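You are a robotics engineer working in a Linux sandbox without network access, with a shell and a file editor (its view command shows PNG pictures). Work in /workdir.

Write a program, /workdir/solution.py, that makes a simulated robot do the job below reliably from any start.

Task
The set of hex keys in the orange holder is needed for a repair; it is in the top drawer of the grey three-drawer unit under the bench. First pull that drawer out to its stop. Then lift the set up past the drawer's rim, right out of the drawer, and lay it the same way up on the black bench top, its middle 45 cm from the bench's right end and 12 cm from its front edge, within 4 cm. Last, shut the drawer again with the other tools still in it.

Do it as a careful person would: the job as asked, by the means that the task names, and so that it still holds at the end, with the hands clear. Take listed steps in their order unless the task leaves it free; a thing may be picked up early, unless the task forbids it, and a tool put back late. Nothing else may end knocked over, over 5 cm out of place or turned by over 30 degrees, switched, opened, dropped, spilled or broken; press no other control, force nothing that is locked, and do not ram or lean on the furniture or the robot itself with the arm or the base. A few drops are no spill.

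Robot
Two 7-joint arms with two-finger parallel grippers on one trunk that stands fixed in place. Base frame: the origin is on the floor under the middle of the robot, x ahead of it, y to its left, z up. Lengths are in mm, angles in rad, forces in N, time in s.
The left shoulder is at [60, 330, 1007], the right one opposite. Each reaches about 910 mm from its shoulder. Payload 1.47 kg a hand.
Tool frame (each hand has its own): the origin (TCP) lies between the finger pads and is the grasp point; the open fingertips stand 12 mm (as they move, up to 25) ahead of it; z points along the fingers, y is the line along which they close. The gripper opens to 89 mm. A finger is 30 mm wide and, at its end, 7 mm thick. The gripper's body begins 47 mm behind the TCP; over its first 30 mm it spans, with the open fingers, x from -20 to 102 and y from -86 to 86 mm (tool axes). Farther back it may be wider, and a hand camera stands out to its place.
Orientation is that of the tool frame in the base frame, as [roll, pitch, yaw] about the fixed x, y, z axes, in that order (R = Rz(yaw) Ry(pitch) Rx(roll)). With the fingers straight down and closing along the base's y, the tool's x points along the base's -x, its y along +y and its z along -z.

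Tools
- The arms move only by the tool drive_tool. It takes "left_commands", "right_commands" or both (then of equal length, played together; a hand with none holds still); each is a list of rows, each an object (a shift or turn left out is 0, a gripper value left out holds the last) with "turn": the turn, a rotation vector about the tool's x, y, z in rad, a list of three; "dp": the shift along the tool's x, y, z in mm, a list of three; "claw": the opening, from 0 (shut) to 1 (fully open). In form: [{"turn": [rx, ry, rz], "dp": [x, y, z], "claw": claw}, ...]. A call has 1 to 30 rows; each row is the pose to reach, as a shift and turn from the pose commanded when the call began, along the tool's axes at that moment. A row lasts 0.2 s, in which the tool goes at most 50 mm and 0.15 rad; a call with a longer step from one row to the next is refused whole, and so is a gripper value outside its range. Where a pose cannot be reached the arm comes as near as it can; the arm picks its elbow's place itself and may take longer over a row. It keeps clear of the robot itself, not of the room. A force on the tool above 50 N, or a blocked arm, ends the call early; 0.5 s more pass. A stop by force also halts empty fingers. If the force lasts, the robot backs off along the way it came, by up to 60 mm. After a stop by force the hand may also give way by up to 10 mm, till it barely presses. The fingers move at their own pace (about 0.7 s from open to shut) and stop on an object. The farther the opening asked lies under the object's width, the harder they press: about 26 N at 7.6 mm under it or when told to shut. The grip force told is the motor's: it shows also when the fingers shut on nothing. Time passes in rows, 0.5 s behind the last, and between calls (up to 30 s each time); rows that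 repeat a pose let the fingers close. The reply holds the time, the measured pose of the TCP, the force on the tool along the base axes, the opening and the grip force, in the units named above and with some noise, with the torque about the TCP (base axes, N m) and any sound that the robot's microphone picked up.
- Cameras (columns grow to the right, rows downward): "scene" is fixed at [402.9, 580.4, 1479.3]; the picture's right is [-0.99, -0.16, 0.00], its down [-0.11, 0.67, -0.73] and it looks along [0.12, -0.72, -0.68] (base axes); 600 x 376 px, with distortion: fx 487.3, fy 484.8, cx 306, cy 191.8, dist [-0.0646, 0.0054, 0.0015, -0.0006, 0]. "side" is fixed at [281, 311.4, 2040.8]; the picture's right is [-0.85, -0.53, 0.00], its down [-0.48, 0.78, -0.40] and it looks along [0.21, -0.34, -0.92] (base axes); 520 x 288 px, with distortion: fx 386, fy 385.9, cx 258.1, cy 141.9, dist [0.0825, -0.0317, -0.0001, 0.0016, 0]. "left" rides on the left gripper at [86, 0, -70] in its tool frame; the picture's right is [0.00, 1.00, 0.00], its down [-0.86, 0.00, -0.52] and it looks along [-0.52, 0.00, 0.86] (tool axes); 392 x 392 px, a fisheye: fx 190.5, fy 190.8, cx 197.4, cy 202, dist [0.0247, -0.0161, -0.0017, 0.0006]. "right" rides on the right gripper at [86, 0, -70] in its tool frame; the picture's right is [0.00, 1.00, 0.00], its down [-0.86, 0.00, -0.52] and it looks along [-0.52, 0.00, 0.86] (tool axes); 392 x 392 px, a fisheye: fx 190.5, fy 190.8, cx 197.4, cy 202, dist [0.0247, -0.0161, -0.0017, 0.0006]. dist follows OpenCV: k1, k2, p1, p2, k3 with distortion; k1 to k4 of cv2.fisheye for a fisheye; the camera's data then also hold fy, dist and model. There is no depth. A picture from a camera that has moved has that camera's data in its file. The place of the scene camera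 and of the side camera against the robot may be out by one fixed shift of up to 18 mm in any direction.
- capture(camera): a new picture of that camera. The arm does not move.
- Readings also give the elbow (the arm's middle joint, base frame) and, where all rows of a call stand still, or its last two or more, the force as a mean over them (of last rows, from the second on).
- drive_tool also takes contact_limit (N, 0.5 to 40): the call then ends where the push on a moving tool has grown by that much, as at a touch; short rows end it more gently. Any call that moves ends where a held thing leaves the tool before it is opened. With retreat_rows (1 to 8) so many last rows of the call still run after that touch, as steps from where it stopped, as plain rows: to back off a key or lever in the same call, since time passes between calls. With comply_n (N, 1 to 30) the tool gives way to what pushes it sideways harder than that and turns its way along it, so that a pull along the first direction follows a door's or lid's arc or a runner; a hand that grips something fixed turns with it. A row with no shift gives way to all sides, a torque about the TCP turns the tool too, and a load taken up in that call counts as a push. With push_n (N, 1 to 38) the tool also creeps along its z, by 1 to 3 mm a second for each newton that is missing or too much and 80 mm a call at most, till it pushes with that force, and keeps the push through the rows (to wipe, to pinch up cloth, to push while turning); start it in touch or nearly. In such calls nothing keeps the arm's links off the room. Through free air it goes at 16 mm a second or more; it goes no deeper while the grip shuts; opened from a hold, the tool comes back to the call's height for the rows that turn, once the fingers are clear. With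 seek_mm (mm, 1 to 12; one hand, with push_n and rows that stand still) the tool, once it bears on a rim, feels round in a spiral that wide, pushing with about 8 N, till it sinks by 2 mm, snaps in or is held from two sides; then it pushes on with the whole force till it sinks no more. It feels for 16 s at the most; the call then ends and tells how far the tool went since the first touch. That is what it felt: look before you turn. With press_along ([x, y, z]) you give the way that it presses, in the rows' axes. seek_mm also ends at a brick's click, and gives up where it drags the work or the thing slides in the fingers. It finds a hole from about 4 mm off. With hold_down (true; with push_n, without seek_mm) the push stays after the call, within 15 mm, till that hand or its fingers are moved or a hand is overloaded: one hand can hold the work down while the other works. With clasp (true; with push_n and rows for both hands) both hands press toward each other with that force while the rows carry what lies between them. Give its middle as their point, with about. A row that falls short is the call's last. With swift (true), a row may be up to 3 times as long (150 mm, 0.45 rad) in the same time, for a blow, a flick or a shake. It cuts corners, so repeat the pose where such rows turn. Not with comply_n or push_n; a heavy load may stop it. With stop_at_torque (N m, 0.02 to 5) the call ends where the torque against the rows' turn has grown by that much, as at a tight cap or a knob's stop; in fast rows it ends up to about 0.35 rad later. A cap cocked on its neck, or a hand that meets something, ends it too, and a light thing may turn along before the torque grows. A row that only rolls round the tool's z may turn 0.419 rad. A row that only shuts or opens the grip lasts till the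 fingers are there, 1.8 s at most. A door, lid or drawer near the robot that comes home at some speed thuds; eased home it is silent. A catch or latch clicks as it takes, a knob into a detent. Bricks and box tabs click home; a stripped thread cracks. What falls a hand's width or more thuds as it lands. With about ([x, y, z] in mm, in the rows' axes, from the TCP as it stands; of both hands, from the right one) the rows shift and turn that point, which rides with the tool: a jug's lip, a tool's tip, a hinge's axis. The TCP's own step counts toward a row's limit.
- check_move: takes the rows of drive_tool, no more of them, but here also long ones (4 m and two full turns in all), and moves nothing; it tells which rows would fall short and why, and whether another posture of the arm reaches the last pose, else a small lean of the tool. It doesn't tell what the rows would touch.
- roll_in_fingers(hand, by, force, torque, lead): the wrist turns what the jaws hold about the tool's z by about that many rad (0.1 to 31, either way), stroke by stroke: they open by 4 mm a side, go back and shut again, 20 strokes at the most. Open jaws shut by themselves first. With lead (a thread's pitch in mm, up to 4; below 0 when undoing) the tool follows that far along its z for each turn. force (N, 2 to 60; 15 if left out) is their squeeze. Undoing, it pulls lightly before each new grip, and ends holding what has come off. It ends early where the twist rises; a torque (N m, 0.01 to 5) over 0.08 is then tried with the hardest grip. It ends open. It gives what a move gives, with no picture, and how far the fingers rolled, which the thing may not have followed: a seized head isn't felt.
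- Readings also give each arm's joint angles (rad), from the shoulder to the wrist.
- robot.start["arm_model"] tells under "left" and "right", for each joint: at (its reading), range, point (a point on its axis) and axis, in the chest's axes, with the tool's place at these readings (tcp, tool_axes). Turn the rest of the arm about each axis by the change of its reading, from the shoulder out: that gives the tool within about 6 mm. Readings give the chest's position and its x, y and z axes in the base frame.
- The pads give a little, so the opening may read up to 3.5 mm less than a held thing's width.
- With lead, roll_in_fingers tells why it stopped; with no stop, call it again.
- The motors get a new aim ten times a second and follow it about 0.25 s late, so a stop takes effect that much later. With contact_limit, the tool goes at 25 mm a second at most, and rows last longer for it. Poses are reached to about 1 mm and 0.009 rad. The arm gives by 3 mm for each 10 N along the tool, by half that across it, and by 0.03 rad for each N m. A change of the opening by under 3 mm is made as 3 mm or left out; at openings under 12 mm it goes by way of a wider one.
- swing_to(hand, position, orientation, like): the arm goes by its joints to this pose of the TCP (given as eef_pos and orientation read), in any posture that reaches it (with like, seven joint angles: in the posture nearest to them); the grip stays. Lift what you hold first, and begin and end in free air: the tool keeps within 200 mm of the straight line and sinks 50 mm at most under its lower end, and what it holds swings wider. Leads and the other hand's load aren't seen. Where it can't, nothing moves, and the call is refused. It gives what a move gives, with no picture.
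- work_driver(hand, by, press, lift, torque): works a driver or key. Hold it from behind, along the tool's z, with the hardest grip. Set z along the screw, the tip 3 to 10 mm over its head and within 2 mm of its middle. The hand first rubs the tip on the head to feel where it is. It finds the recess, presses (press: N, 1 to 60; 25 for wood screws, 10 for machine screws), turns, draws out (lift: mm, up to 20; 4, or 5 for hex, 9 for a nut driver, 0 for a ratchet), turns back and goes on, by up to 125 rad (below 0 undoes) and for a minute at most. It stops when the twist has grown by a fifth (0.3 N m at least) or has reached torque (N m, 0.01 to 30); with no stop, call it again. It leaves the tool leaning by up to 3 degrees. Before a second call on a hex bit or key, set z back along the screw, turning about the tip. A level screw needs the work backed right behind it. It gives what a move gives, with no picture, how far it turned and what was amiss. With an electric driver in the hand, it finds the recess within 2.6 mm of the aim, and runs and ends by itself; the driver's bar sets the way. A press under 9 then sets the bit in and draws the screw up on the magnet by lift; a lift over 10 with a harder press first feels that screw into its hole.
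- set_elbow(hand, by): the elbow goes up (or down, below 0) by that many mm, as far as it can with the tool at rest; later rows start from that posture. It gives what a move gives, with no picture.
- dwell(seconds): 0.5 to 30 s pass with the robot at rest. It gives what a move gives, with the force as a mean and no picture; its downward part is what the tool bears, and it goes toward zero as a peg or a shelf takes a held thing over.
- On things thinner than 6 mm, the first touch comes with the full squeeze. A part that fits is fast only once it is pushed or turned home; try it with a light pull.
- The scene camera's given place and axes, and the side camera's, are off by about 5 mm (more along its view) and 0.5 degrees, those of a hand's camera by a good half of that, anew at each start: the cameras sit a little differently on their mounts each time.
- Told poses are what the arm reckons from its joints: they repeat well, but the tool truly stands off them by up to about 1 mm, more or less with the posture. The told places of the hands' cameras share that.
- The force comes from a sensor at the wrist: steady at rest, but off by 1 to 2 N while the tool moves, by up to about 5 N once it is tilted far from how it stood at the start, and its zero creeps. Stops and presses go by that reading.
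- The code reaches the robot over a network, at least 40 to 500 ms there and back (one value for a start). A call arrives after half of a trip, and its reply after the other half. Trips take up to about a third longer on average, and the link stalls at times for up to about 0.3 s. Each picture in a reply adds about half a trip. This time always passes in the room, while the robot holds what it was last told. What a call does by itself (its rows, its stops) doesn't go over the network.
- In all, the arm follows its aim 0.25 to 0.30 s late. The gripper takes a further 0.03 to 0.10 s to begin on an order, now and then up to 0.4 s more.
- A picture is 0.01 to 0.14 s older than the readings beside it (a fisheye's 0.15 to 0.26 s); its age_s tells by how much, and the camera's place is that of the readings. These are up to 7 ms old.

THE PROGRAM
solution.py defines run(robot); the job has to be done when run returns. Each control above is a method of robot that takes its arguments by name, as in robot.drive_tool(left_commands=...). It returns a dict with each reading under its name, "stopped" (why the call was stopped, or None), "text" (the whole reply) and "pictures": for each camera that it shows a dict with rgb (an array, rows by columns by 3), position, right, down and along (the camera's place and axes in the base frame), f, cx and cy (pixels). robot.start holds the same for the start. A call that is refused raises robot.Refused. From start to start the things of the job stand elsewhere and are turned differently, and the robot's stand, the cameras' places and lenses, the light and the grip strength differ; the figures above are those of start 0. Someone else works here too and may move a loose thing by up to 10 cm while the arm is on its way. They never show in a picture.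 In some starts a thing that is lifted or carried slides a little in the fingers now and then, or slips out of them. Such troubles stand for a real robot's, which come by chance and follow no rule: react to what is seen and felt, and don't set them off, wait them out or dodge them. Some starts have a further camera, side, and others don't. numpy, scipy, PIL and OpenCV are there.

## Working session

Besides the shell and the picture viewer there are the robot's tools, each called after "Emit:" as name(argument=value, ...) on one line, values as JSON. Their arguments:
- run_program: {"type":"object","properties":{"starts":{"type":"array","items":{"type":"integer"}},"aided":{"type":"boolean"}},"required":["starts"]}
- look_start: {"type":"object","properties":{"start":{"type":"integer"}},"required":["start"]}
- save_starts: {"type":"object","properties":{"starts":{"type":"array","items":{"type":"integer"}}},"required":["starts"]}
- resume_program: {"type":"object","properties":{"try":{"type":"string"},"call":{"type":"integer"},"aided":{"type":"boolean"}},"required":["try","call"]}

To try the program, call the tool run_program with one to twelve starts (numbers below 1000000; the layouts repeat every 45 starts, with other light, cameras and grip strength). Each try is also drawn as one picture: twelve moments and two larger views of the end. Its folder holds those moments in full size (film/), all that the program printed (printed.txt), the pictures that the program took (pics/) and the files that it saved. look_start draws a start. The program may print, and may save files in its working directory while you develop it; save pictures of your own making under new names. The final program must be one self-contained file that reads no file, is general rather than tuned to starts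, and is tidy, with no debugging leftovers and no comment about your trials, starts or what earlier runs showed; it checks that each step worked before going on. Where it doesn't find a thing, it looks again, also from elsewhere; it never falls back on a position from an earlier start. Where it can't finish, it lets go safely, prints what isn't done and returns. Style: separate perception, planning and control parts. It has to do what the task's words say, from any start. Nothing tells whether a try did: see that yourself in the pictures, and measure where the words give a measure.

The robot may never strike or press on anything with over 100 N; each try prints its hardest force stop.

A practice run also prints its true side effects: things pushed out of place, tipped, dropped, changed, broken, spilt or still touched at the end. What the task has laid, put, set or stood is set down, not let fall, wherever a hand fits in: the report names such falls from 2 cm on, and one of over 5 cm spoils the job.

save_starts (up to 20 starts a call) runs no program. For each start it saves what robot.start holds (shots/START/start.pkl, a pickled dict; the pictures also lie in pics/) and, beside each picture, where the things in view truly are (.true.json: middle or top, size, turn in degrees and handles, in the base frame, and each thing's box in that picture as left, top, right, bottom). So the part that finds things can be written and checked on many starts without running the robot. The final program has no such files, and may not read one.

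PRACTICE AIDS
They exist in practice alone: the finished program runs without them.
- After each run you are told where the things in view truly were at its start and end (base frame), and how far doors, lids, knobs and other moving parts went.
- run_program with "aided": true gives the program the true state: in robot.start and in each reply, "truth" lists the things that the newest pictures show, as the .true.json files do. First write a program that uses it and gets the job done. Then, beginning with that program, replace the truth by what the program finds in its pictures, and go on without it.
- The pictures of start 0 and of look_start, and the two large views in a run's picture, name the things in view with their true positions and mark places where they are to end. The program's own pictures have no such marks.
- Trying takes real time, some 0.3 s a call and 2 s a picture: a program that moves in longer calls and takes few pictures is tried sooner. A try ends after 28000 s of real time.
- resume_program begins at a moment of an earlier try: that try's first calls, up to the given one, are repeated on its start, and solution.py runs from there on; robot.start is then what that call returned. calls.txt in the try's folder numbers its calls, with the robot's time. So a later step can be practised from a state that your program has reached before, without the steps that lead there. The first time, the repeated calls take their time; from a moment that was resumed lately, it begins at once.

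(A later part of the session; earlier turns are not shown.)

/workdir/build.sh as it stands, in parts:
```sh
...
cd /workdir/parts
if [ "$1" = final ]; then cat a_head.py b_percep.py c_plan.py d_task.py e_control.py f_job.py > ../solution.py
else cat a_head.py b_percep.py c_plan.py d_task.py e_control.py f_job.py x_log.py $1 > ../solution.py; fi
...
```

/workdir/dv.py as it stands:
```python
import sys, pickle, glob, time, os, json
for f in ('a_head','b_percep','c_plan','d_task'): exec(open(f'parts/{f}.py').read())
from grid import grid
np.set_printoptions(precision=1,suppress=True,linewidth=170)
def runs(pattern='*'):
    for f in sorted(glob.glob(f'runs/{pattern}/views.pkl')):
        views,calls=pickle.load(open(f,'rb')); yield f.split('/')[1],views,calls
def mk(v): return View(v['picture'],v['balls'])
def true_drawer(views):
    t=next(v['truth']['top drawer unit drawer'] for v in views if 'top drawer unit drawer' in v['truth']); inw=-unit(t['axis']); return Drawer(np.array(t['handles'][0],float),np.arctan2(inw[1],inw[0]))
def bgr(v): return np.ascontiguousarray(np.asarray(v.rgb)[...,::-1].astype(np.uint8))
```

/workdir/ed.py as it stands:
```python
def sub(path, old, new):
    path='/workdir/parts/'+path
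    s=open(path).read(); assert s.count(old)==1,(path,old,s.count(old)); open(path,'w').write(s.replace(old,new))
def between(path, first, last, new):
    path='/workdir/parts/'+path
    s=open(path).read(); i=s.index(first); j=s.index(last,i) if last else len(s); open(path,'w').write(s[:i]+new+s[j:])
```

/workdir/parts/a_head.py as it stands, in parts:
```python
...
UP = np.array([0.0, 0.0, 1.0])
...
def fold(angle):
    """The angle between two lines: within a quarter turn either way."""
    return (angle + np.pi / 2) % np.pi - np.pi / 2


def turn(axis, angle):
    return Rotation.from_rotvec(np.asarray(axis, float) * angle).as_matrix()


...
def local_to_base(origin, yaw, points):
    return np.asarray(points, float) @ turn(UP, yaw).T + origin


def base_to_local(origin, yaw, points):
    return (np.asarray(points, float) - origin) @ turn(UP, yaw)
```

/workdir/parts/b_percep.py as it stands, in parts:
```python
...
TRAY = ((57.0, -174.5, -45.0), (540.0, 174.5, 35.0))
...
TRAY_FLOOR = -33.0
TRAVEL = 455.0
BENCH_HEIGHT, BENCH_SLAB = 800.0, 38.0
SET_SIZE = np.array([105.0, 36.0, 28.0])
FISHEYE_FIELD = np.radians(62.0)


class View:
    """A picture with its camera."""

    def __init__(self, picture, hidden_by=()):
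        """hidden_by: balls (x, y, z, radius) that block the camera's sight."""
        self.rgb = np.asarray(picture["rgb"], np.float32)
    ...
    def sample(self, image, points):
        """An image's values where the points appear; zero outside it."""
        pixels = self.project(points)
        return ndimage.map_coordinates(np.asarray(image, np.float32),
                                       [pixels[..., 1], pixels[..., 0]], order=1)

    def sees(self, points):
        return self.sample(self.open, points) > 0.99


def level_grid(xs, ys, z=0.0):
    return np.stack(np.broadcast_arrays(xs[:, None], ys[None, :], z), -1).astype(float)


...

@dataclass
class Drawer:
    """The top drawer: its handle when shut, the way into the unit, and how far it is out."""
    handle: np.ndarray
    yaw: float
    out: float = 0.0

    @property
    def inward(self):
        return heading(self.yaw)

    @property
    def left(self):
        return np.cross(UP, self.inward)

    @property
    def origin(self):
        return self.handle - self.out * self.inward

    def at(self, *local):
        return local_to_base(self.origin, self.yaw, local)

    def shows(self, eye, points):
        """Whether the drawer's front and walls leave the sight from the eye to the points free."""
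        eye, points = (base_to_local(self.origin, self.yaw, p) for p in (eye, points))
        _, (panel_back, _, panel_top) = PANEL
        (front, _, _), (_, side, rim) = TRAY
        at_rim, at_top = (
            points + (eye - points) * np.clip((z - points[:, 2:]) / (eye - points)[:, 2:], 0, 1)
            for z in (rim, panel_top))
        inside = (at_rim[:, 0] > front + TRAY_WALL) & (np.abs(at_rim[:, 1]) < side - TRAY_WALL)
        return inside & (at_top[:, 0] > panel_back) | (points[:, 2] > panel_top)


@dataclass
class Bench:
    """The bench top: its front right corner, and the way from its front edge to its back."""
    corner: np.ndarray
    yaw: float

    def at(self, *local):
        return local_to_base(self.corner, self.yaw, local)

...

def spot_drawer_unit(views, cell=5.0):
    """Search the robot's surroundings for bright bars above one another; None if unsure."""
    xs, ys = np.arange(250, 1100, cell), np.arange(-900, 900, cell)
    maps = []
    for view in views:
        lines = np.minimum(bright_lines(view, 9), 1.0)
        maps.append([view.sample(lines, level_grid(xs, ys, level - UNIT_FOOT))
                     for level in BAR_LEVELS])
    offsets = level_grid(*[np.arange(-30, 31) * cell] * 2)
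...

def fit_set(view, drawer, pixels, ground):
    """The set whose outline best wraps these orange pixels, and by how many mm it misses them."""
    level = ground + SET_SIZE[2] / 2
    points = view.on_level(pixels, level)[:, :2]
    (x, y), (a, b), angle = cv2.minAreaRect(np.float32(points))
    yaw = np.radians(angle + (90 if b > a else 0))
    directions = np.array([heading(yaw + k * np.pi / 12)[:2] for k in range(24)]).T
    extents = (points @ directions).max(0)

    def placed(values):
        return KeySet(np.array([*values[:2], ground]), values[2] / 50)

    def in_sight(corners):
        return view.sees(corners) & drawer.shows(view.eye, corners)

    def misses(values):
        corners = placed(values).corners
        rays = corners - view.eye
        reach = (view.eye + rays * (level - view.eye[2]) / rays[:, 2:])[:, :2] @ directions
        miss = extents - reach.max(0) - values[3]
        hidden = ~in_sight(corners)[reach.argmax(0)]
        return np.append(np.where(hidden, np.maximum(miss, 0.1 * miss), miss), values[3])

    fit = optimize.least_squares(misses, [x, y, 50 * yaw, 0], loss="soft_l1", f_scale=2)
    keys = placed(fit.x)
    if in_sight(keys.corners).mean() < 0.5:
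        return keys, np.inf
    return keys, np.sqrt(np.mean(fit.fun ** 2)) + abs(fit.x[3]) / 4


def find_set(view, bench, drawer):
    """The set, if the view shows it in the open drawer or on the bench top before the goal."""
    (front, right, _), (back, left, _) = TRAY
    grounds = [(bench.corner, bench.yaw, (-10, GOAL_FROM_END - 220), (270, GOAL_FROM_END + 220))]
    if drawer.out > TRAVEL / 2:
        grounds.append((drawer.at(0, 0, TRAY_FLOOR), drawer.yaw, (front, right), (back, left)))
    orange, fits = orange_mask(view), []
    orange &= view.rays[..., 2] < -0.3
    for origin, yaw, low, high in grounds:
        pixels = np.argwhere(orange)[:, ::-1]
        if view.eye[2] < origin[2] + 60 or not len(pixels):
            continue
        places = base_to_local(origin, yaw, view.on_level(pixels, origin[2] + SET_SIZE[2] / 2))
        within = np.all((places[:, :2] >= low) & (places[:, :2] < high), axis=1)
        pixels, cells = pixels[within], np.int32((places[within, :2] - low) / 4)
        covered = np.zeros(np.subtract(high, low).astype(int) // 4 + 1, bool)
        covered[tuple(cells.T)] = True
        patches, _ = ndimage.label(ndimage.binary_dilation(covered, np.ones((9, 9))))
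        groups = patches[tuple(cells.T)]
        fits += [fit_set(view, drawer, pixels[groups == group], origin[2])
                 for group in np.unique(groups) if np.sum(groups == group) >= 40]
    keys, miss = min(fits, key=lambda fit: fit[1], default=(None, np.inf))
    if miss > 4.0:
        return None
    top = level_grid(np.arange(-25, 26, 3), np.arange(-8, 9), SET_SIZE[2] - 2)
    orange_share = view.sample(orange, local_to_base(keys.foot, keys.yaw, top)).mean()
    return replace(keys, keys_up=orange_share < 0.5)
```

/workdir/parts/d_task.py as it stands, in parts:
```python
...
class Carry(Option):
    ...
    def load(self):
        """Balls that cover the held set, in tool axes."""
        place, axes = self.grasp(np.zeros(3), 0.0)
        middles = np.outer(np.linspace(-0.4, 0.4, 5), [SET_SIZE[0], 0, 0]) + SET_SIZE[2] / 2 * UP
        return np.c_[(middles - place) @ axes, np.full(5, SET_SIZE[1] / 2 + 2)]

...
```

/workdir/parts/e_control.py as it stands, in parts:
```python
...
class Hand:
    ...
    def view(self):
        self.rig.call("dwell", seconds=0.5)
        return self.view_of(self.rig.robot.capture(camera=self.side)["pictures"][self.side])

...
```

```bash
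cd /workdir && cp -r parts parts_v1 && python - <<'E'
from ed import *
P='b_percep.py'
sub(P,'''SET_SIZE = np.array([105.0, 36.0, 28.0])
FISHEYE_FIELD = np.radians(62.0)
''','''FISHEYE_FIELD = np.radians(62.0)

# The set's make, from its middle, with x along it and z towards its keys: two orange plates, the
# orange back between them, and the keys, each as (low corner, high corner, is it orange).
SET_SIZE = np.array([105.0, 36.0, 28.0])
SET_PARTS = (((-52, -18, -14), (52, -14, 14), True), ((-52, 14, -14), (52, 18, 14), True),
             ((-29, -14, -14), (29, 14, -10), True), ((-40, -14, -10), (40, 14, 9), False))
''')
between(P,'@dataclass\nclass KeySet:','def spot_drawer_unit','''@dataclass
class KeySet:
    """The set of hex keys: the ground under its middle, its long axis, and how it lies.

    roll: quarter turns about that axis from having its keys up; 1 or -1 is on a side.
    """
    foot: np.ndarray
    yaw: float
    roll: int = 0

    @property
    def size(self):
        return SET_SIZE[[0, 2, 1]] if self.roll % 2 else SET_SIZE

    @property
    def middle(self):
        return self.foot + self.size[2] / 2 * UP

    @property
    def corners(self):
        unit_box = np.array(list(itertools.product((-0.49, 0.49), (-0.5, 0.5), (0.05, 0.95))))
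        return local_to_base(self.foot, self.yaw, unit_box * self.size)

    def rolls_from(self, other, after=0):
        """How many quarter turns it is from lying the other's way up, after this many more."""
        return abs(abs((self.roll + after + 1) % 4 - 1) - abs(other.roll))

    def is_near(self, other, distance, degrees):
        return (other is not None and np.linalg.norm(other.foot - self.foot) < distance
                and abs(fold(other.yaw - self.yaw)) < np.radians(degrees)
                and not self.rolls_from(other))

    def looks_orange(self, eye, rays):
        """For each ray from the eye, whether it first meets an orange part of the set."""
        axes = turn(UP, self.yaw) @ turn([1, 0, 0], self.roll * np.pi / 2)
        eye, rays = (eye - self.middle) @ axes, rays @ axes + 1e-9
        nearest, orange = np.full(len(rays), np.inf), np.zeros(len(rays), bool)
        for low, high, is_orange in SET_PARTS:
            depths = (np.array([low, high])[:, None] - eye) / rays
            enters, leaves = depths.min(0).max(-1), depths.max(0).min(-1)
            hit = enters < np.minimum(leaves, nearest)
            nearest[hit], orange[hit] = enters[hit], is_orange
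        return orange


''')
sub(P,'''def fit_set(view, drawer, pixels, ground):
    """The set whose outline best wraps these orange pixels, and by how many mm it misses them."""
''','''def fit_set(view, drawer, pixels, ground, roll):
    """The set whose outline best wraps these orange pixels, and by how many mm it misses them."""
''')
sub(P,"values[2] / 50)\n","values[2] / 50, roll)\n")
sub(P,'''def find_set(view, bench, drawer):''','''def colour_misfit(view, drawer, orange, keys):
    """The share of the orange round the set that is seen but not expected, or the other way."""
    towards = keys.middle - view.eye
    distance = np.linalg.norm(towards)
    near = view.open & (view.rays @ towards / distance > np.cos(np.arctan(70 / distance)))
    rays, seen = view.rays[near], orange[near]
    expected = keys.looks_orange(view.eye, rays)
    shown = drawer.shows(view.eye, view.eye + rays * towards[2] / rays[:, 2:])
    return np.sum((seen != expected) & shown) / max(np.sum((seen | expected) & shown), 1)


def find_set(view, bench, drawer):''')
between(P,'        fits += [fit_set(view',None,'''        fits += [fit_set(view, drawer, pixels[groups == group], origin[2], roll)
                 for group in np.unique(groups) if np.sum(groups == group) >= 40 for roll in (0, 1)]
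    lies = [(colour_misfit(view, drawer, orange, lie) + miss / 20, lie)
            for keys, miss in fits if miss < 4.0
            for lie in (keys, replace(keys, roll=2 - 3 * keys.roll))]
    return min(lies, key=lambda lie: lie[0], default=(None, None))[1]


def find_other_tools(view, drawer, keys):
    """Points of the dark or coloured things, other than the set, on the drawer's light floor."""
    (front, right, _), (_, left, _) = TRAY
    grid = level_grid(np.arange(front + 30, TRAVEL, 5), np.arange(right + 30, left - 30, 5))
    points = local_to_base(drawer.at(0, 0, TRAY_FLOOR + 10), drawer.yaw, grid)
    light = view.sample(view.rgb.min(-1), points)
    dark = light < 0.5 * cv2.morphologyEx(light, cv2.MORPH_CLOSE, np.ones((15, 15)))
    off_set = np.abs(base_to_local(keys.foot, keys.yaw, points)) - keys.size / 2
    dark &= view.sees(points) & (off_set[..., :2].max(-1) > 15)
    points = points[::2, ::2][ndimage.binary_opening(dark, np.ones((2, 2)))[::2, ::2]]
    return points[drawer.shows(view.eye, points)]


''')
E
cat t20.py; cat > t24.py <<'E'
import sys,pickle,glob,time
for f in ('a_head','b_percep'): exec(open(f'parts/{f}.py').read())
_cm=colour_misfit; rec=[]
def colour_misfit(view,drawer,orange,keys):
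    r=_cm(view,drawer,orange,keys); rec.append((keys.roll,r)); return r
_fs=fit_set; ms=[]
def fit_set(*a):
    r=_fs(*a); ms.append((a[-1],round(r[1],1))); return r
runs=sys.argv[1:] or [f.split('/')[1] for f in sorted(glob.glob('runs/01[0-9]*/views.pkl'))]
bad=0;n=0;margins=[]
for run in runs:
    views,calls=pickle.load(open(f'runs/{run}/views.pkl','rb'))
    for name,idx,args in calls:
        if name!='find_set': continue
        d=views[idx[0]]; v=View(d['picture'],d['balls']); t=d['truth'].get('hex key set')
        b,dr=Bench(**args[0]),Drawer(**{k:x for k,x in args[1].items() if k in('handle','yaw','out')})
        rec.clear(); ms.clear(); t0=time.time(); k=find_set(v,b,dr); dt=time.time()-t0
        want=round(t['tilt']/90) if t else 0
        n+=1
        if k is None: print(run,idx,'None',ms); continue
        m=dict(ms); sc={r:round(x+m[r%2]/20,2) for r,x in rec}
        other=[x for r,x in sc.items() if abs(r)!=want]; right=[x for r,x in sc.items() if abs(r)==want]
        mg=min(other,default=9)-min(right,default=9); margins.append(mg)
        err=np.linalg.norm(k.middle-t['centre'])
        if abs(k.roll)!=want or mg<0.2 or want or err>8: print(run,idx,'want',want,'got',k.roll,sc,ms,'err %.1f'%err,'dist %.0f'%np.linalg.norm(v.eye-k.foot),'%.2fs'%dt)
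        bad+=abs(k.roll)!=want
print(n,bad,np.percentile(margins,[0,5,25,50]))
E
python t24.py
```

```text
from dv import *
for name,views,calls in runs(sys.argv[1] if len(sys.argv)>1 else '0[0-9][0-9]_*'):
    out=[]
    for c in calls:
        if c[0]!='find_set' or not c[2] or not isinstance(c[2][0],dict): continue
        v=views[c[1][0]]; V=mk(v); b=Bench(**{k:c[2][0][k] for k in ('corner','yaw')}); d=Drawer(**c[2][1]); k=find_set(V,b,d); t=v['truth'].get('hex key set')
        out.append('-' if k is None else '?' if t is None else f"{np.linalg.norm(k.foot[:2]-t['centre'][:2]):.0f}/{abs(np.degrees(fold(k.yaw-np.radians(t['yaw'])))):.0f}")
    if out: print(name,*out)
010_start10 [6] want 0 got 0 {0: np.float64(0.7), 2: np.float64(0.82), 1: np.float64(1.0), -1: np.float64(1.0)} [(0, np.float64(2.8)), (1, np.float64(3.5))] err 3.0 dist 312 0.04s
010_start10 [7] want 0 got 0 {0: np.float64(0.53), 2: np.float64(0.71), 1: np.float64(0.98), -1: np.float64(0.98)} [(0, np.float64(1.5)), (1, np.float64(2.8))] err 3.9 dist 206 0.05s
010_start10 [8] want 0 got 0 {0: np.float64(0.58), 2: np.float64(0.73)} [(0, np.float64(1.9)), (1, np.float64(4.1))] err 4.1 dist 140 0.05s
010_start10 [9] want 0 got 0 {0: np.float64(1.39), 2: np.float64(1.59), 1: np.float64(1.77), -1: np.float64(1.77)} [(0, np.float64(0.8)), (1, np.float64(2.1)), (0, np.float64(29.2)), (1, np.float64(27.8)), (0, np.float64(19.6)), (1, np.float64(18.4))] err 9.6 dist 215 0.15s
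010_start10 [12] want 0 got 0 {0: np.float64(0.53), 2: np.float64(0.65), 1: np.float64(0.85), -1: np.float64(0.85)} [(0, np.float64(1.3)), (1, np.float64(2.1))] err 9.3 dist 253 0.05s
010_start11 [9] want 0 got 0 {0: np.float64(1.61), 2: np.float64(1.76), 1: np.float64(1.93), -1: np.float64(1.93)} [(0, np.float64(1.7)), (1, np.float64(2.3)), (0, np.float64(23.0)), (1, np.float64(22.0)), (0, np.float64(22.3)), (1, np.float64(21.2))] err 8.3 dist 211 0.13s
010_start11 [12] want 0 got 0 {0: np.float64(0.65), 2: np.float64(0.74), 1: np.float64(0.98), -1: np.float64(0.98)} [(0, np.float64(1.5)), (1, np.float64(2.8))] err 7.1 dist 254 0.04s
010_start12 [6] want 0 got 0 {0: np.float64(0.49), 2: np.float64(0.66), 1: np.float64(0.79), -1: np.float64(0.77)} [(0, np.float64(1.4)), (1, np.float64(1.6))] err 5.5 dist 314 0.04s
010_start12 [8] want 0 got 0 {0: np.float64(0.41), 2: np.float64(0.57), 1: np.float64(0.9), -1: np.float64(0.9)} [(0, np.float64(0.7)), (1, np.float64(2.3))] err 3.7 dist 139 0.07s
010_start12 [9] want 0 got 0 {0: np.float64(1.0), 2: np.float64(1.12), 1: np.float64(1.27), -1: np.float64(1.27)} [(0, np.float64(1.9)), (1, np.float64(2.3)), (0, np.float64(33.1)), (1, np.float64(32.1)), (0, np.float64(9.8)), (1, np.float64(8.4))] err 10.0 dist 211 0.09s
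010_start12 [12] want 0 got 0 {0: np.float64(0.43), 2: np.float64(0.64), 1: np.float64(0.83), -1: np.float64(0.85)} [(0, np.float64(1.7)), (1, np.float64(2.0))] err 10.1 dist 254 0.04s
010_start13 [6] want 0 got 0 {0: np.float64(0.52), 2: np.float64(0.69), 1: np.float64(0.84), -1: np.float64(0.84)} [(0, np.float64(1.7)), (1, np.float64(2.1))] err 2.3 dist 316 0.04s
010_start13 [12] want 0 got 0 {0: np.float64(0.51), 2: np.float64(0.64), 1: np.float64(0.86), -1: np.float64(0.86)} [(0, np.float64(1.0)), (1, np.float64(2.2))] err 3.3 dist 254 0.04s
010_start14 [6] want 0 got 0 {0: np.float64(0.43), 2: np.float64(0.61), 1: np.float64(0.77), -1: np.float64(0.71)} [(0, np.float64(1.7)), (1, np.float64(2.0))] err 3.4 dist 333 0.03s
010_start14 [7] want 0 got 0 {0: np.float64(0.43), 2: np.float64(0.6), 1: np.float64(0.77), -1: np.float64(0.71)} [(0, np.float64(1.7)), (1, np.float64(2.0))] err 3.4 dist 333 0.03s
010_start14 [8] want 0 got 0 {0: np.float64(0.43), 2: np.float64(0.61), 1: np.float64(0.77), -1: np.float64(0.71)} [(0, np.float64(1.7)), (1, np.float64(2.0))] err 3.4 dist 333 0.04s
010_start14 [9] want 0 got 0 {0: np.float64(0.43), 2: np.float64(0.61), 1: np.float64(0.77), -1: np.float64(0.71)} [(0, np.float64(1.7)), (1, np.float64(2.0))] err 3.4 dist 333 0.03s
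010_start14 [10] want 0 got 0 {0: np.float64(0.43), 2: np.float64(0.6), 1: np.float64(0.78), -1: np.float64(0.72)} [(0, np.float64(1.7)), (1, np.float64(2.1))] err 3.4 dist 333 0.04s
010_start14 [11] want 0 got 0 {0: np.float64(0.44), 2: np.float64(0.61), 1: np.float64(0.77), -1: np.float64(0.72)} [(0, np.float64(1.8)), (1, np.float64(2.1))] err 3.4 dist 333 0.03s
010_start14 [12] want 0 got 0 {0: np.float64(0.43), 2: np.float64(0.61), 1: np.float64(0.78), -1: np.float64(0.72)} [(0, np.float64(1.8)), (1, np.float64(1.9))] err 3.3 dist 333 0.04s
010_start14 [13] want 0 got 0 {0: np.float64(0.43), 2: np.float64(0.61), 1: np.float64(0.77), -1: np.float64(0.71)} [(0, np.float64(1.7)), (1, np.float64(2.0))] err 3.4 dist 333 0.03s
010_start14 [14] want 0 got 0 {0: np.float64(0.43), 2: np.float64(0.61), 1: np.float64(0.77), -1: np.float64(0.71)} [(0, np.float64(1.7)), (1, np.float64(2.0))] err 3.4 dist 333 0.03s
010_start14 [15] want 0 got 0 {0: np.float64(0.43), 2: np.float64(0.61), 1: np.float64(0.77), -1: np.float64(0.71)} [(0, np.float64(1.7)), (1, np.float64(2.0))] err 3.4 dist 333 0.03s
010_start14 [16] want 0 got 0 {0: np.float64(0.44), 2: np.float64(0.61), 1: np.float64(0.77), -1: np.float64(0.72)} [(0, np.float64(1.8)), (1, np.float64(2.1))] err 3.3 dist 333 0.03s
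010_start16 [6] want 0 got 0 {0: np.float64(0.58), 2: np.float64(0.77), 1: np.float64(0.91), -1: np.float64(0.91)} [(0, np.float64(1.9)), (1, np.float64(2.5))] err 5.6 dist 310 0.04s
010_start16 [9] want 0 got 0 {0: np.float64(0.78), 2: np.float64(0.9), 1: np.float64(1.04), -1: np.float64(1.04)} [(0, np.float64(1.2)), (1, np.float64(2.2)), (0, np.float64(8.4)), (1, np.float64(7.4)), (0, np.float64(5.4)), (1, np.float64(4.0))] err 5.6 dist 213 0.07s
010_start16 [12] want 0 got 0 {0: np.float64(0.5), 2: np.float64(0.67), 1: np.float64(0.92), -1: np.float64(0.92)} [(0, np.float64(1.2)), (1, np.float64(2.3))] err 5.5 dist 254 0.04s
010_start17 [9] want 0 got 0 {0: np.float64(0.77), 2: np.float64(0.96), 1: np.float64(1.11), -1: np.float64(1.11)} [(0, np.float64(1.6)), (1, np.float64(2.2)), (0, np.float64(26.2)), (1, np.float64(25.3)), (0, np.float64(6.2)), (1, np.float64(4.6))] err 3.8 dist 214 0.11s
010_start17 [12] want 0 got 0 {0: np.float64(0.49), 2: np.float64(0.63), 1: np.float64(0.79), -1: np.float64(0.8)} [(0, np.float64(1.6)), (1, np.float64(2.1))] err 3.0 dist 253 0.05s
010_start18 [9] want 0 got 0 {0: np.float64(1.08), 2: np.float64(1.24), 1: np.float64(1.49), -1: np.float64(1.49)} [(0, np.float64(1.2)), (1, np.float64(2.3)), (0, np.float64(13.3)), (1, np.float64(12.6)), (0, np.float64(11.9)), (1, np.float64(12.5))] err 5.9 dist 218 0.09s
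010_start19 [9] want 0 got 0 {0: np.float64(1.32), 2: np.float64(1.52), 1: np.float64(1.8), -1: np.float64(1.8)} [(0, np.float64(1.2)), (1, np.float64(2.2)), (0, np.float64(17.8)), (1, np.float64(18.6))] err 4.1 dist 213 0.06s
010_start19 [12] want 0 got 0 {0: np.float64(0.52), 2: np.float64(0.66), 1: np.float64(0.87), -1: np.float64(0.87)} [(0, np.float64(1.2)), (1, np.float64(2.2))] err 3.0 dist 253 0.04s
010_start6 [6] want 0 got 0 {0: np.float64(0.5), 2: np.float64(0.68), 1: np.float64(0.78), -1: np.float64(0.77)} [(0, np.float64(1.3)), (1, np.float64(1.3))] err 3.5 dist 314 0.03s
010_start6 [9] None [(0, np.float64(7.6)), (1, np.float64(7.5))]
010_start6 [10] None []
010_start6 [17] want 0 got 0 {0: np.float64(0.5), 2: np.float64(0.65), 1: np.float64(0.85), -1: np.float64(0.85)} [(0, np.float64(1.2)), (1, np.float64(2.1))] err 3.3 dist 253 0.04s
011_start14 [0] want 0 got 0 {0: np.float64(0.42), 2: np.float64(0.61), 1: np.float64(0.77), -1: np.float64(0.71)} [(0, np.float64(1.7)), (1, np.float64(2.0))] err 3.2 dist 333 0.03s
011_start14 [3] want 0 got 0 {0: np.float64(0.21), 2: np.float64(0.36), 1: np.float64(0.81), -1: np.float64(0.63)} [(0, np.float64(0.7)), (1, np.float64(1.9))] err 1.1 dist 150 0.06s
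012_start14 [6] want 0 got 0 {0: np.float64(0.44), 2: np.float64(0.63), 1: np.float64(0.81), -1: np.float64(0.75)} [(0, np.float64(1.9)), (1, np.float64(2.3))] err 2.6 dist 333 0.03s
012_start14 [7] want 0 got 0 {0: np.float64(0.66), 2: np.float64(0.75), 1: np.float64(0.94), -1: np.float64(0.98)} [(0, np.float64(1.3)), (1, np.float64(3.6))] err 2.7 dist 212 0.05s
012_start14 [8] want 0 got 0 {0: np.float64(0.46), 2: np.float64(0.64), 1: np.float64(0.81), -1: np.float64(0.75)} [(0, np.float64(1.9)), (1, np.float64(2.1))] err 2.8 dist 333 0.03s
012_start14 [9] want 0 got 0 {0: np.float64(0.66), 2: np.float64(0.76), 1: np.float64(0.95), -1: np.float64(0.99)} [(0, np.float64(1.4)), (1, np.float64(3.7))] err 2.4 dist 212 0.05s
012_start14 [10] want 0 got 0 {0: np.float64(0.44), 2: np.float64(0.62), 1: np.float64(0.81), -1: np.float64(0.75)} [(0, np.float64(1.9)), (1, np.float64(2.1))] err 3.0 dist 333 0.04s
012_start14 [11] want 0 got 0 {0: np.float64(0.66), 2: np.float64(0.76), 1: np.float64(0.93), -1: np.float64(0.97)} [(0, np.float64(1.3)), (1, np.float64(3.5))] err 2.7 dist 212 0.06s
012_start14 [12] want 0 got 0 {0: np.float64(0.45), 2: np.float64(0.63), 1: np.float64(0.83), -1: np.float64(0.76)} [(0, np.float64(2.0)), (1, np.float64(2.2))] err 3.1 dist 333 0.03s
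012_start14 [17] want 0 got 0 {0: np.float64(1.58), 2: np.float64(1.77), 1: np.float64(2.02), -1: np.float64(2.02)} [(0, np.float64(0.8)), (1, np.float64(2.3)), (0, np.float64(23.0)), (1, np.float64(23.3))] err 2.4 dist 214 0.07s
012_start14 [20] want 0 got 0 {0: np.float64(0.44), 2: np.float64(0.59), 1: np.float64(0.76), -1: np.float64(0.78)} [(0, np.float64(1.2)), (1, np.float64(2.0))] err 3.2 dist 254 0.04s
013_start20 [6] want 0 got 0 {0: np.float64(0.55), 2: np.float64(0.7), 1: np.float64(0.81), -1: np.float64(0.78)} [(0, np.float64(1.6)), (1, np.float64(1.6))] err 3.8 dist 317 0.04s
013_start20 [12] want 0 got 0 {0: np.float64(0.55), 2: np.float64(0.68), 1: np.float64(0.87), -1: np.float64(0.87)} [(0, np.float64(1.3)), (1, np.float64(2.2))] err 4.1 dist 254 0.04s
013_start21 [6] want 0 got 0 {0: np.float64(0.57), 2: np.float64(0.73), 1: np.float64(0.88), -1: np.float64(0.88)} [(0, np.float64(1.5)), (1, np.float64(2.2))] err 4.3 dist 306 0.03s
013_start21 [9] want 0 got 0 {0: np.float64(0.83), 2: np.float64(0.95), 1: np.float64(1.06), -1: np.float64(1.06)} [(0, np.float64(0.9)), (1, np.float64(1.7)), (0, np.float64(13.2)), (1, np.float64(12.3)), (0, np.float64(6.7)), (1, np.float64(4.7))] err 9.0 dist 218 0.07s
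013_start21 [12] want 0 got 0 {0: np.float64(0.47), 2: np.float64(0.67), 1: np.float64(0.9), -1: np.float64(0.9)} [(0, np.float64(1.3)), (1, np.float64(2.1))] err 10.3 dist 255 0.04s
013_start22 [6] want 0 got 0 {0: np.float64(0.71), 2: np.float64(0.82), 1: np.float64(0.89), -1: np.float64(0.88)} [(0, np.float64(2.2)), (1, np.float64(2.6))] err 4.3 dist 319 0.03s
013_start22 [7] want 0 got 0 {0: np.float64(0.49), 2: np.float64(0.69), 1: np.float64(0.96), -1: np.float64(0.96)} [(0, np.float64(1.2)), (1, np.float64(2.4))] err 4.3 dist 213 0.04s
013_start22 [9] want 0 got 0 {0: np.float64(1.53), 2: np.float64(1.72), 1: np.float64(1.97), -1: np.float64(1.97)} [(0, np.float64(1.0)), (1, np.float64(2.5)), (0, np.float64(21.7)), (1, np.float64(22.0))] err 11.0 dist 220 0.06s
013_start22 [12] want 0 got 0 {0: np.float64(0.47), 2: np.float64(0.63), 1: np.float64(0.79), -1: np.float64(0.8)} [(0, np.float64(1.6)), (1, np.float64(2.1))] err 12.4 dist 255 0.04s
013_start24 [6] want 0 got 0 {0: np.float64(0.61), 2: np.float64(0.74), 1: np.float64(1.0), -1: np.float64(1.0)} [(0, np.float64(2.0)), (1, np.float64(3.0))] err 7.3 dist 317 0.03s
013_start24 [9] want 0 got 0 {0: np.float64(1.47), 2: np.float64(1.66), 1: np.float64(1.89), -1: np.float64(1.89)} [(0, np.float64(1.1)), (1, np.float64(2.2)), (0, np.float64(20.5)), (1, np.float64(20.4))] err 7.0 dist 215 0.08s
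013_start24 [12] want 0 got 0 {0: np.float64(0.4), 2: np.float64(0.53), 1: np.float64(0.67), -1: np.float64(0.75)} [(0, np.float64(1.2)), (1, np.float64(2.0))] err 6.2 dist 285 0.04s
013_start25 [6] want 0 got 0 {0: np.float64(0.6), 2: np.float64(0.78), 1: np.float64(0.94), -1: np.float64(0.94)} [(0, np.float64(2.0)), (1, np.float64(2.5))] err 2.8 dist 309 0.04s
013_start25 [12] want 0 got 0 {0: np.float64(0.44), 2: np.float64(0.6), 1: np.float64(0.75), -1: np.float64(0.78)} [(0, np.float64(1.7)), (1, np.float64(1.9))] err 4.4 dist 253 0.05s
013_start26 [6] want 0 got 0 {0: np.float64(0.63), 2: np.float64(0.77), 1: np.float64(0.85), -1: np.float64(0.85)} [(0, np.float64(2.1)), (1, np.float64(2.5))] err 3.1 dist 312 0.04s
013_start26 [7] want 0 got 0 {0: np.float64(0.55), 2: np.float64(0.72), 1: np.float64(0.97), -1: np.float64(0.97)} [(0, np.float64(1.5)), (1, np.float64(2.6))] err 3.8 dist 214 0.04s
013_start26 [8] want 0 got 0 {0: np.float64(0.68), 2: np.float64(0.83), 1: np.float64(0.88), -1: np.float64(0.88)} [(0, np.float64(3.8)), (1, np.float64(1.4))] err 7.7 dist 143 0.07s
013_start26 [9] want 0 got 0 {0: np.float64(1.2), 2: np.float64(1.37), 1: np.float64(1.64), -1: np.float64(1.64)} [(0, np.float64(1.1)), (1, np.float64(2.0)), (0, np.float64(15.1)), (1, np.float64(15.9))] err 9.6 dist 224 0.07s
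013_start26 [12] want 0 got 0 {0: np.float64(0.42), 2: np.float64(0.6), 1: np.float64(0.75), -1: np.float64(0.77)} [(0, np.float64(1.4)), (1, np.float64(1.6))] err 11.0 dist 254 0.04s
013_start27 [9] want 0 got 0 {0: np.float64(0.84), 2: np.float64(0.94), 1: np.float64(1.06), -1: np.float64(1.06)} [(0, np.float64(1.1)), (1, np.float64(2.1)), (0, np.float64(14.7)), (1, np.float64(13.8)), (0, np.float64(6.6)), (1, np.float64(4.7))] err 5.0 dist 211 0.09s
013_start27 [12] want 0 got 0 {0: np.float64(0.46), 2: np.float64(0.65), 1: np.float64(0.92), -1: np.float64(0.92)} [(0, np.float64(1.0)), (1, np.float64(2.2))] err 4.7 dist 254 0.04s
013_start28 [6] want 0 got 0 {0: np.float64(0.52), 2: np.float64(0.7), 1: np.float64(0.89), -1: np.float64(0.89)} [(0, np.float64(1.6)), (1, np.float64(2.2))] err 2.7 dist 313 0.04s
013_start28 [9] want 0 got 0 {0: np.float64(0.83), 2: np.float64(0.99), 1: np.float64(1.15), -1: np.float64(1.15)} [(0, np.float64(1.8)), (1, np.float64(2.5)), (0, np.float64(22.2)), (1, np.float64(21.2)), (0, np.float64(6.2)), (1, np.float64(5.1))] err 3.3 dist 217 0.12s
013_start28 [12] want 0 got 0 {0: np.float64(0.55), 2: np.float64(0.7), 1: np.float64(0.83), -1: np.float64(0.84)} [(0, np.float64(2.3)), (1, np.float64(2.4))] err 7.4 dist 255 0.05s
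013_start29 [6] want 0 got 0 {0: np.float64(0.5), 2: np.float64(0.69), 1: np.float64(0.82), -1: np.float64(0.78)} [(0, np.float64(1.8)), (1, np.float64(2.0))] err 2.0 dist 318 0.03s
013_start29 [8] want 0 got 0 {0: np.float64(0.45), 2: np.float64(0.64), 1: np.float64(0.85), -1: np.float64(0.85)} [(0, np.float64(0.9)), (1, np.float64(1.1))] err 1.3 dist 143 0.06s
013_start29 [9] want 0 got 0 {0: np.float64(0.83), 2: np.float64(0.95), 1: np.float64(1.07), -1: np.float64(1.07)} [(0, np.float64(1.5)), (1, np.float64(2.2)), (0, np.float64(13.2)), (1, np.float64(12.2)), (0, np.float64(6.3)), (1, np.float64(4.4))] err 8.7 dist 220 0.10s
013_start29 [12] want 0 got 0 {0: np.float64(0.51), 2: np.float64(0.7), 1: np.float64(0.93), -1: np.float64(0.93)} [(0, np.float64(1.5)), (1, np.float64(2.3))] err 10.2 dist 254 0.04s
013_start31 [9] want 0 got 0 {0: np.float64(1.32), 2: np.float64(1.47), 1: np.float64(1.73), -1: np.float64(1.73)} [(0, np.float64(1.1)), (1, np.float64(2.3)), (0, np.float64(16.8)), (1, np.float64(17.5))] err 4.2 dist 217 0.07s
013_start31 [12] want 0 got 0 {0: np.float64(0.57), 2: np.float64(0.69), 1: np.float64(0.86), -1: np.float64(0.86)} [(0, np.float64(1.5)), (1, np.float64(2.4))] err 4.6 dist 255 0.05s
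013_start51 [6] want 0 got 0 {0: np.float64(0.57), 2: np.float64(0.71), 1: np.float64(0.82), -1: np.float64(0.81)} [(0, np.float64(1.3)), (1, np.float64(1.7))] err 6.8 dist 314 0.04s
013_start51 [9] None [(0, np.float64(7.3)), (1, np.float64(6.8))]
013_start51 [13] None [(0, np.float64(7.1)), (1, np.float64(6.8))]
013_start51 [17] want 0 got 0 {0: np.float64(1.31), 2: np.float64(1.47), 1: np.float64(1.74), -1: np.float64(1.74)} [(0, np.float64(1.4)), (1, np.float64(2.3)), (0, np.float64(16.4)), (1, np.float64(17.4))] err 7.5 dist 223 0.06s
013_start51 [20] want 0 got 0 {0: np.float64(0.59), 2: np.float64(0.71), 1: np.float64(0.87), -1: np.float64(0.87)} [(0, np.float64(1.9)), (1, np.float64(2.3))] err 10.7 dist 255 0.04s
013_start52 [6] want 0 got 0 {0: np.float64(0.56), 2: np.float64(0.74), 1: np.float64(0.91), -1: np.float64(0.91)} [(0, np.float64(1.7)), (1, np.float64(2.4))] err 1.2 dist 315 0.03s
013_start52 [9] want 0 got 0 {0: np.float64(0.84), 2: np.float64(1.01), 1: np.float64(1.23), -1: np.float64(1.23)} [(0, np.float64(0.8)), (1, np.float64(2.1)), (0, np.float64(17.1)), (1, np.float64(16.4)), (0, np.float64(8.3)), (1, np.float64(7.9))] err 2.1 dist 216 0.09s
016_start1 [10] want 0 got 0 {0: np.float64(0.53), 2: np.float64(0.73), 1: np.float64(0.84), -1: np.float64(0.82)} [(0, np.float64(1.9)), (1, np.float64(2.0))] err 2.7 dist 323 0.04s
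016_start1 [16] want 0 got 0 {0: np.float64(2.03), 2: np.float64(2.21), 1: np.float64(1.96), -1: np.float64(1.96)} [(0, np.float64(1.0)), (1, np.float64(2.1)), (0, np.float64(31.8)), (1, np.float64(22.1))] err 4.6 dist 214 0.08s
016_start1 [17] want 0 got 0 {0: np.float64(1.3), 2: np.float64(1.49), 1: np.float64(1.78), -1: np.float64(1.78)} [(0, np.float64(1.0)), (1, np.float64(2.3)), (0, np.float64(17.4)), (1, np.float64(18.4))] err 4.6 dist 215 0.08s
016_start1 [19] want 0 got 0 {0: np.float64(1.53), 2: np.float64(1.7), 1: np.float64(1.92), -1: np.float64(1.92)} [(0, np.float64(1.2)), (1, np.float64(2.1)), (0, np.float64(21.3)), (1, np.float64(21.1))] err 4.5 dist 214 0.07s
016_start1 [22] want 0 got 0 {0: np.float64(0.42), 2: np.float64(0.59), 1: np.float64(0.79), -1: np.float64(0.8)} [(0, np.float64(1.0)), (1, np.float64(2.1))] err 4.7 dist 253 0.05s
016_start15 [17] want 0 got 0 {0: np.float64(0.86), 2: np.float64(1.04), 1: np.float64(1.2), -1: np.float64(1.2)} [(0, np.float64(1.5)), (1, np.float64(2.1)), (0, np.float64(37.4)), (1, np.float64(36.5)), (0, np.float64(7.9)), (1, np.float64(6.3))] err 10.1 dist 215 0.10s
016_start15 [18] want 0 got 0 {0: np.float64(1.07), 2: np.float64(1.29), 1: np.float64(1.45), -1: np.float64(1.45)} [(0, np.float64(1.7)), (1, np.float64(2.2)), (0, np.float64(39.2)), (1, np.float64(38.4)), (0, np.float64(12.5)), (1, np.float64(11.2))] err 9.8 dist 206 0.12s
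016_start15 [19] want 0 got 0 {0: np.float64(1.28), 2: np.float64(1.49), 1: np.float64(1.63), -1: np.float64(1.63)} [(0, np.float64(2.4)), (1, np.float64(2.1)), (0, inf), (1, inf), (0, np.float64(16.4)), (1, np.float64(15.1))] err 10.4 dist 140 0.15s
016_start15 [20] want 0 got 0 {0: np.float64(0.89), 2: np.float64(1.06), 1: np.float64(1.19), -1: np.float64(1.19)} [(0, np.float64(1.3)), (1, np.float64(1.9)), (0, np.float64(28.8)), (1, np.float64(27.8)), (0, np.float64(7.6)), (1, np.float64(5.6))] err 9.4 dist 208 0.13s
016_start15 [23] want 0 got 0 {0: np.float64(0.48), 2: np.float64(0.64), 1: np.float64(0.78), -1: np.float64(0.79)} [(0, np.float64(1.7)), (1, np.float64(2.0))] err 10.4 dist 255 0.04s
016_start23 [10] want 0 got 0 {0: np.float64(0.56), 2: np.float64(0.72), 1: np.float64(0.82), -1: np.float64(0.8)} [(0, np.float64(2.0)), (1, np.float64(1.9))] err 1.5 dist 320 0.04s
016_start23 [11] want 0 got 0 {0: np.float64(0.48), 2: np.float64(0.62), 1: np.float64(0.94), -1: np.float64(0.94)} [(0, np.float64(1.0)), (1, np.float64(2.9))] err 1.9 dist 192 0.06s
016_start23 [12] want 0 got 0 {0: np.float64(0.52), 2: np.float64(0.6), 1: np.float64(0.89), -1: np.float64(0.89)} [(0, np.float64(0.9)), (1, np.float64(3.9))] err 1.9 dist 132 0.08s
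016_start23 [13] want 0 got 0 {0: np.float64(0.49), 2: np.float64(0.6), 1: np.float64(0.94), -1: np.float64(0.94)} [(0, np.float64(1.1)), (1, np.float64(3.0))] err 1.4 dist 190 0.06s
016_start23 [19] want 0 got 0 {0: np.float64(1.26), 2: np.float64(1.38), 1: np.float64(1.68), -1: np.float64(1.68)} [(0, np.float64(1.1)), (1, np.float64(2.2)), (0, np.float64(15.5)), (1, np.float64(16.8))] err 5.9 dist 221 0.08s
016_start23 [22] want 0 got 0 {0: np.float64(0.52), 2: np.float64(0.66), 1: np.float64(0.89), -1: np.float64(0.89)} [(0, np.float64(1.1)), (1, np.float64(2.2))] err 5.0 dist 250 0.05s
016_start8 [10] want 0 got 0 {0: np.float64(0.56), 2: np.float64(0.73), 1: np.float64(0.97), -1: np.float64(0.97)} [(0, np.float64(1.8)), (1, np.float64(2.7))] err 1.3 dist 308 0.04s
016_start8 [11] want 0 got 0 {0: np.float64(0.5), 2: np.float64(0.62), 1: np.float64(0.93), -1: np.float64(0.93)} [(0, np.float64(1.0)), (1, np.float64(2.9))] err 1.4 dist 191 0.06s
016_start8 [12] want 0 got 0 {0: np.float64(0.5), 2: np.float64(0.58), 1: np.float64(0.85), -1: np.float64(0.85)} [(0, np.float64(0.6)), (1, np.float64(3.7))] err 1.1 dist 132 0.09s
016_start8 [16] want 0 got 0 {0: np.float64(0.99), 2: np.float64(1.18), 1: np.float64(1.32), -1: np.float64(1.32)} [(0, np.float64(0.9)), (1, np.float64(2.2)), (0, np.float64(38.1)), (1, np.float64(36.8)), (0, np.float64(10.8)), (1, np.float64(9.4))] err 3.9 dist 211 0.14s
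016_start8 [17] want 0 got 0 {0: np.float64(2.3), 2: np.float64(2.48), 1: np.float64(2.69), -1: np.float64(2.69)} [(0, np.float64(1.0)), (1, np.float64(2.2)), (0, np.float64(37.1)), (1, np.float64(36.7))] err 4.1 dist 206 0.11s
016_start8 [22] want 0 got 0 {0: np.float64(0.43), 2: np.float64(0.58), 1: np.float64(0.75), -1: np.float64(0.77)} [(0, np.float64(1.2)), (1, np.float64(1.8))] err 4.2 dist 253 0.05s
018_start34 [8] want 0 got 0 {0: np.float64(0.4), 2: np.float64(0.6), 1: np.float64(0.88), -1: np.float64(0.88)} [(0, np.float64(0.7)), (1, np.float64(1.4))] err 1.0 dist 143 0.08s
018_start34 [9] want 0 got 0 {0: np.float64(0.77), 2: np.float64(0.9), 1: np.float64(0.78), -1: np.float64(0.78)} [(0, np.float64(1.5)), (1, np.float64(2.2)), (0, np.float64(13.6)), (1, np.float64(12.7)), (0, np.float64(5.3)), (1, np.float64(3.8))] err 4.5 dist 219 0.11s
018_start34 [12] want 0 got 0 {0: np.float64(0.49), 2: np.float64(0.68), 1: np.float64(0.91), -1: np.float64(0.91)} [(0, np.float64(1.3)), (1, np.float64(2.2))] err 7.1 dist 254 0.05s
018_start79 [7] want 0 got 0 {0: np.float64(0.62), 2: np.float64(0.74), 1: np.float64(0.97), -1: np.float64(0.97)} [(0, np.float64(1.8)), (1, np.float64(2.9))] err 5.3 dist 212 0.05s
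018_start79 [8] want 0 got 0 {0: np.float64(0.65), 2: np.float64(0.75), 1: np.float64(0.85), -1: np.float64(0.85)} [(0, np.float64(2.2)), (1, np.float64(1.1))] err 5.9 dist 142 0.07s
018_start79 [9] None [(0, np.float64(15.1)), (1, np.float64(15.5))]
018_start79 [10] want 0 got 0 {0: np.float64(0.58), 2: np.float64(0.71), 1: np.float64(0.79), -1: np.float64(0.84)} [(0, np.float64(2.4)), (1, np.float64(2.6))] err 3.7 dist 320 0.04s
018_start79 [11] want 0 got 0 {0: np.float64(0.6), 2: np.float64(0.69), 1: np.float64(0.95), -1: np.float64(0.95)} [(0, np.float64(1.6)), (1, np.float64(2.7))] err 6.4 dist 216 0.05s
018_start79 [12] want 0 got 0 {0: np.float64(0.69), 2: np.float64(0.76), 1: np.float64(0.87), -1: np.float64(0.87)} [(0, np.float64(2.3)), (1, np.float64(2.1))] err 5.6 dist 148 0.07s
018_start79 [13] want 0 got 0 {0: np.float64(0.73), 2: np.float64(0.79), 1: np.float64(0.78), -1: np.float64(0.78)} [(0, np.float64(0.8)), (1, np.float64(1.9)), (0, np.float64(20.0)), (1, np.float64(19.0)), (0, np.float64(4.9)), (1, np.float64(3.3))] err 4.1 dist 217 0.13s
018_start79 [16] want 0 got 0 {0: np.float64(0.41), 2: np.float64(0.59), 1: np.float64(0.85), -1: np.float64(0.85)} [(0, np.float64(0.8)), (1, np.float64(2.0))] err 5.7 dist 254 0.06s
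019_start34 [0] want 1 got 1 {0: np.float64(1.03), 2: np.float64(0.69), 1: np.float64(0.27), -1: np.float64(0.27)} [(0, np.float64(2.9)), (1, np.float64(1.5))] err 3.5 dist 327 0.05s
019_start34 [1] want 1 got -1 {0: np.float64(0.58), 2: np.float64(0.36), 1: np.float64(0.39), -1: np.float64(0.21)} [(0, np.float64(1.7)), (1, np.float64(0.8))] err 3.4 dist 184 0.07s
019_start34 [2] want 1 got -1 {0: np.float64(0.75), 2: np.float64(0.45), 1: np.float64(0.23), -1: np.float64(0.15)} [(0, np.float64(2.2)), (1, np.float64(1.0))] err 3.1 dist 187 0.07s
019_start34 [3] want 1 got -1 {0: np.float64(0.8), 2: np.float64(0.67), 1: np.float64(0.46), -1: np.float64(0.26)} [(0, np.float64(2.2)), (1, np.float64(0.9))] err 1.3 dist 178 0.07s
019_start34 [4] want 1 got -1 {0: np.float64(0.77), 2: np.float64(0.55), 1: np.float64(0.35), -1: np.float64(0.22)} [(0, np.float64(1.7)), (1, np.float64(0.8))] err 1.7 dist 182 0.07s
019_start34 [5] want 1 got -1 {0: np.float64(0.92), 2: np.float64(0.6), 1: np.float64(0.28), -1: np.float64(0.22)} [(0, np.float64(2.4)), (1, np.float64(1.0))] err 1.7 dist 185 0.07s
210 0 [-0.07  0.1   0.16  0.19]
```

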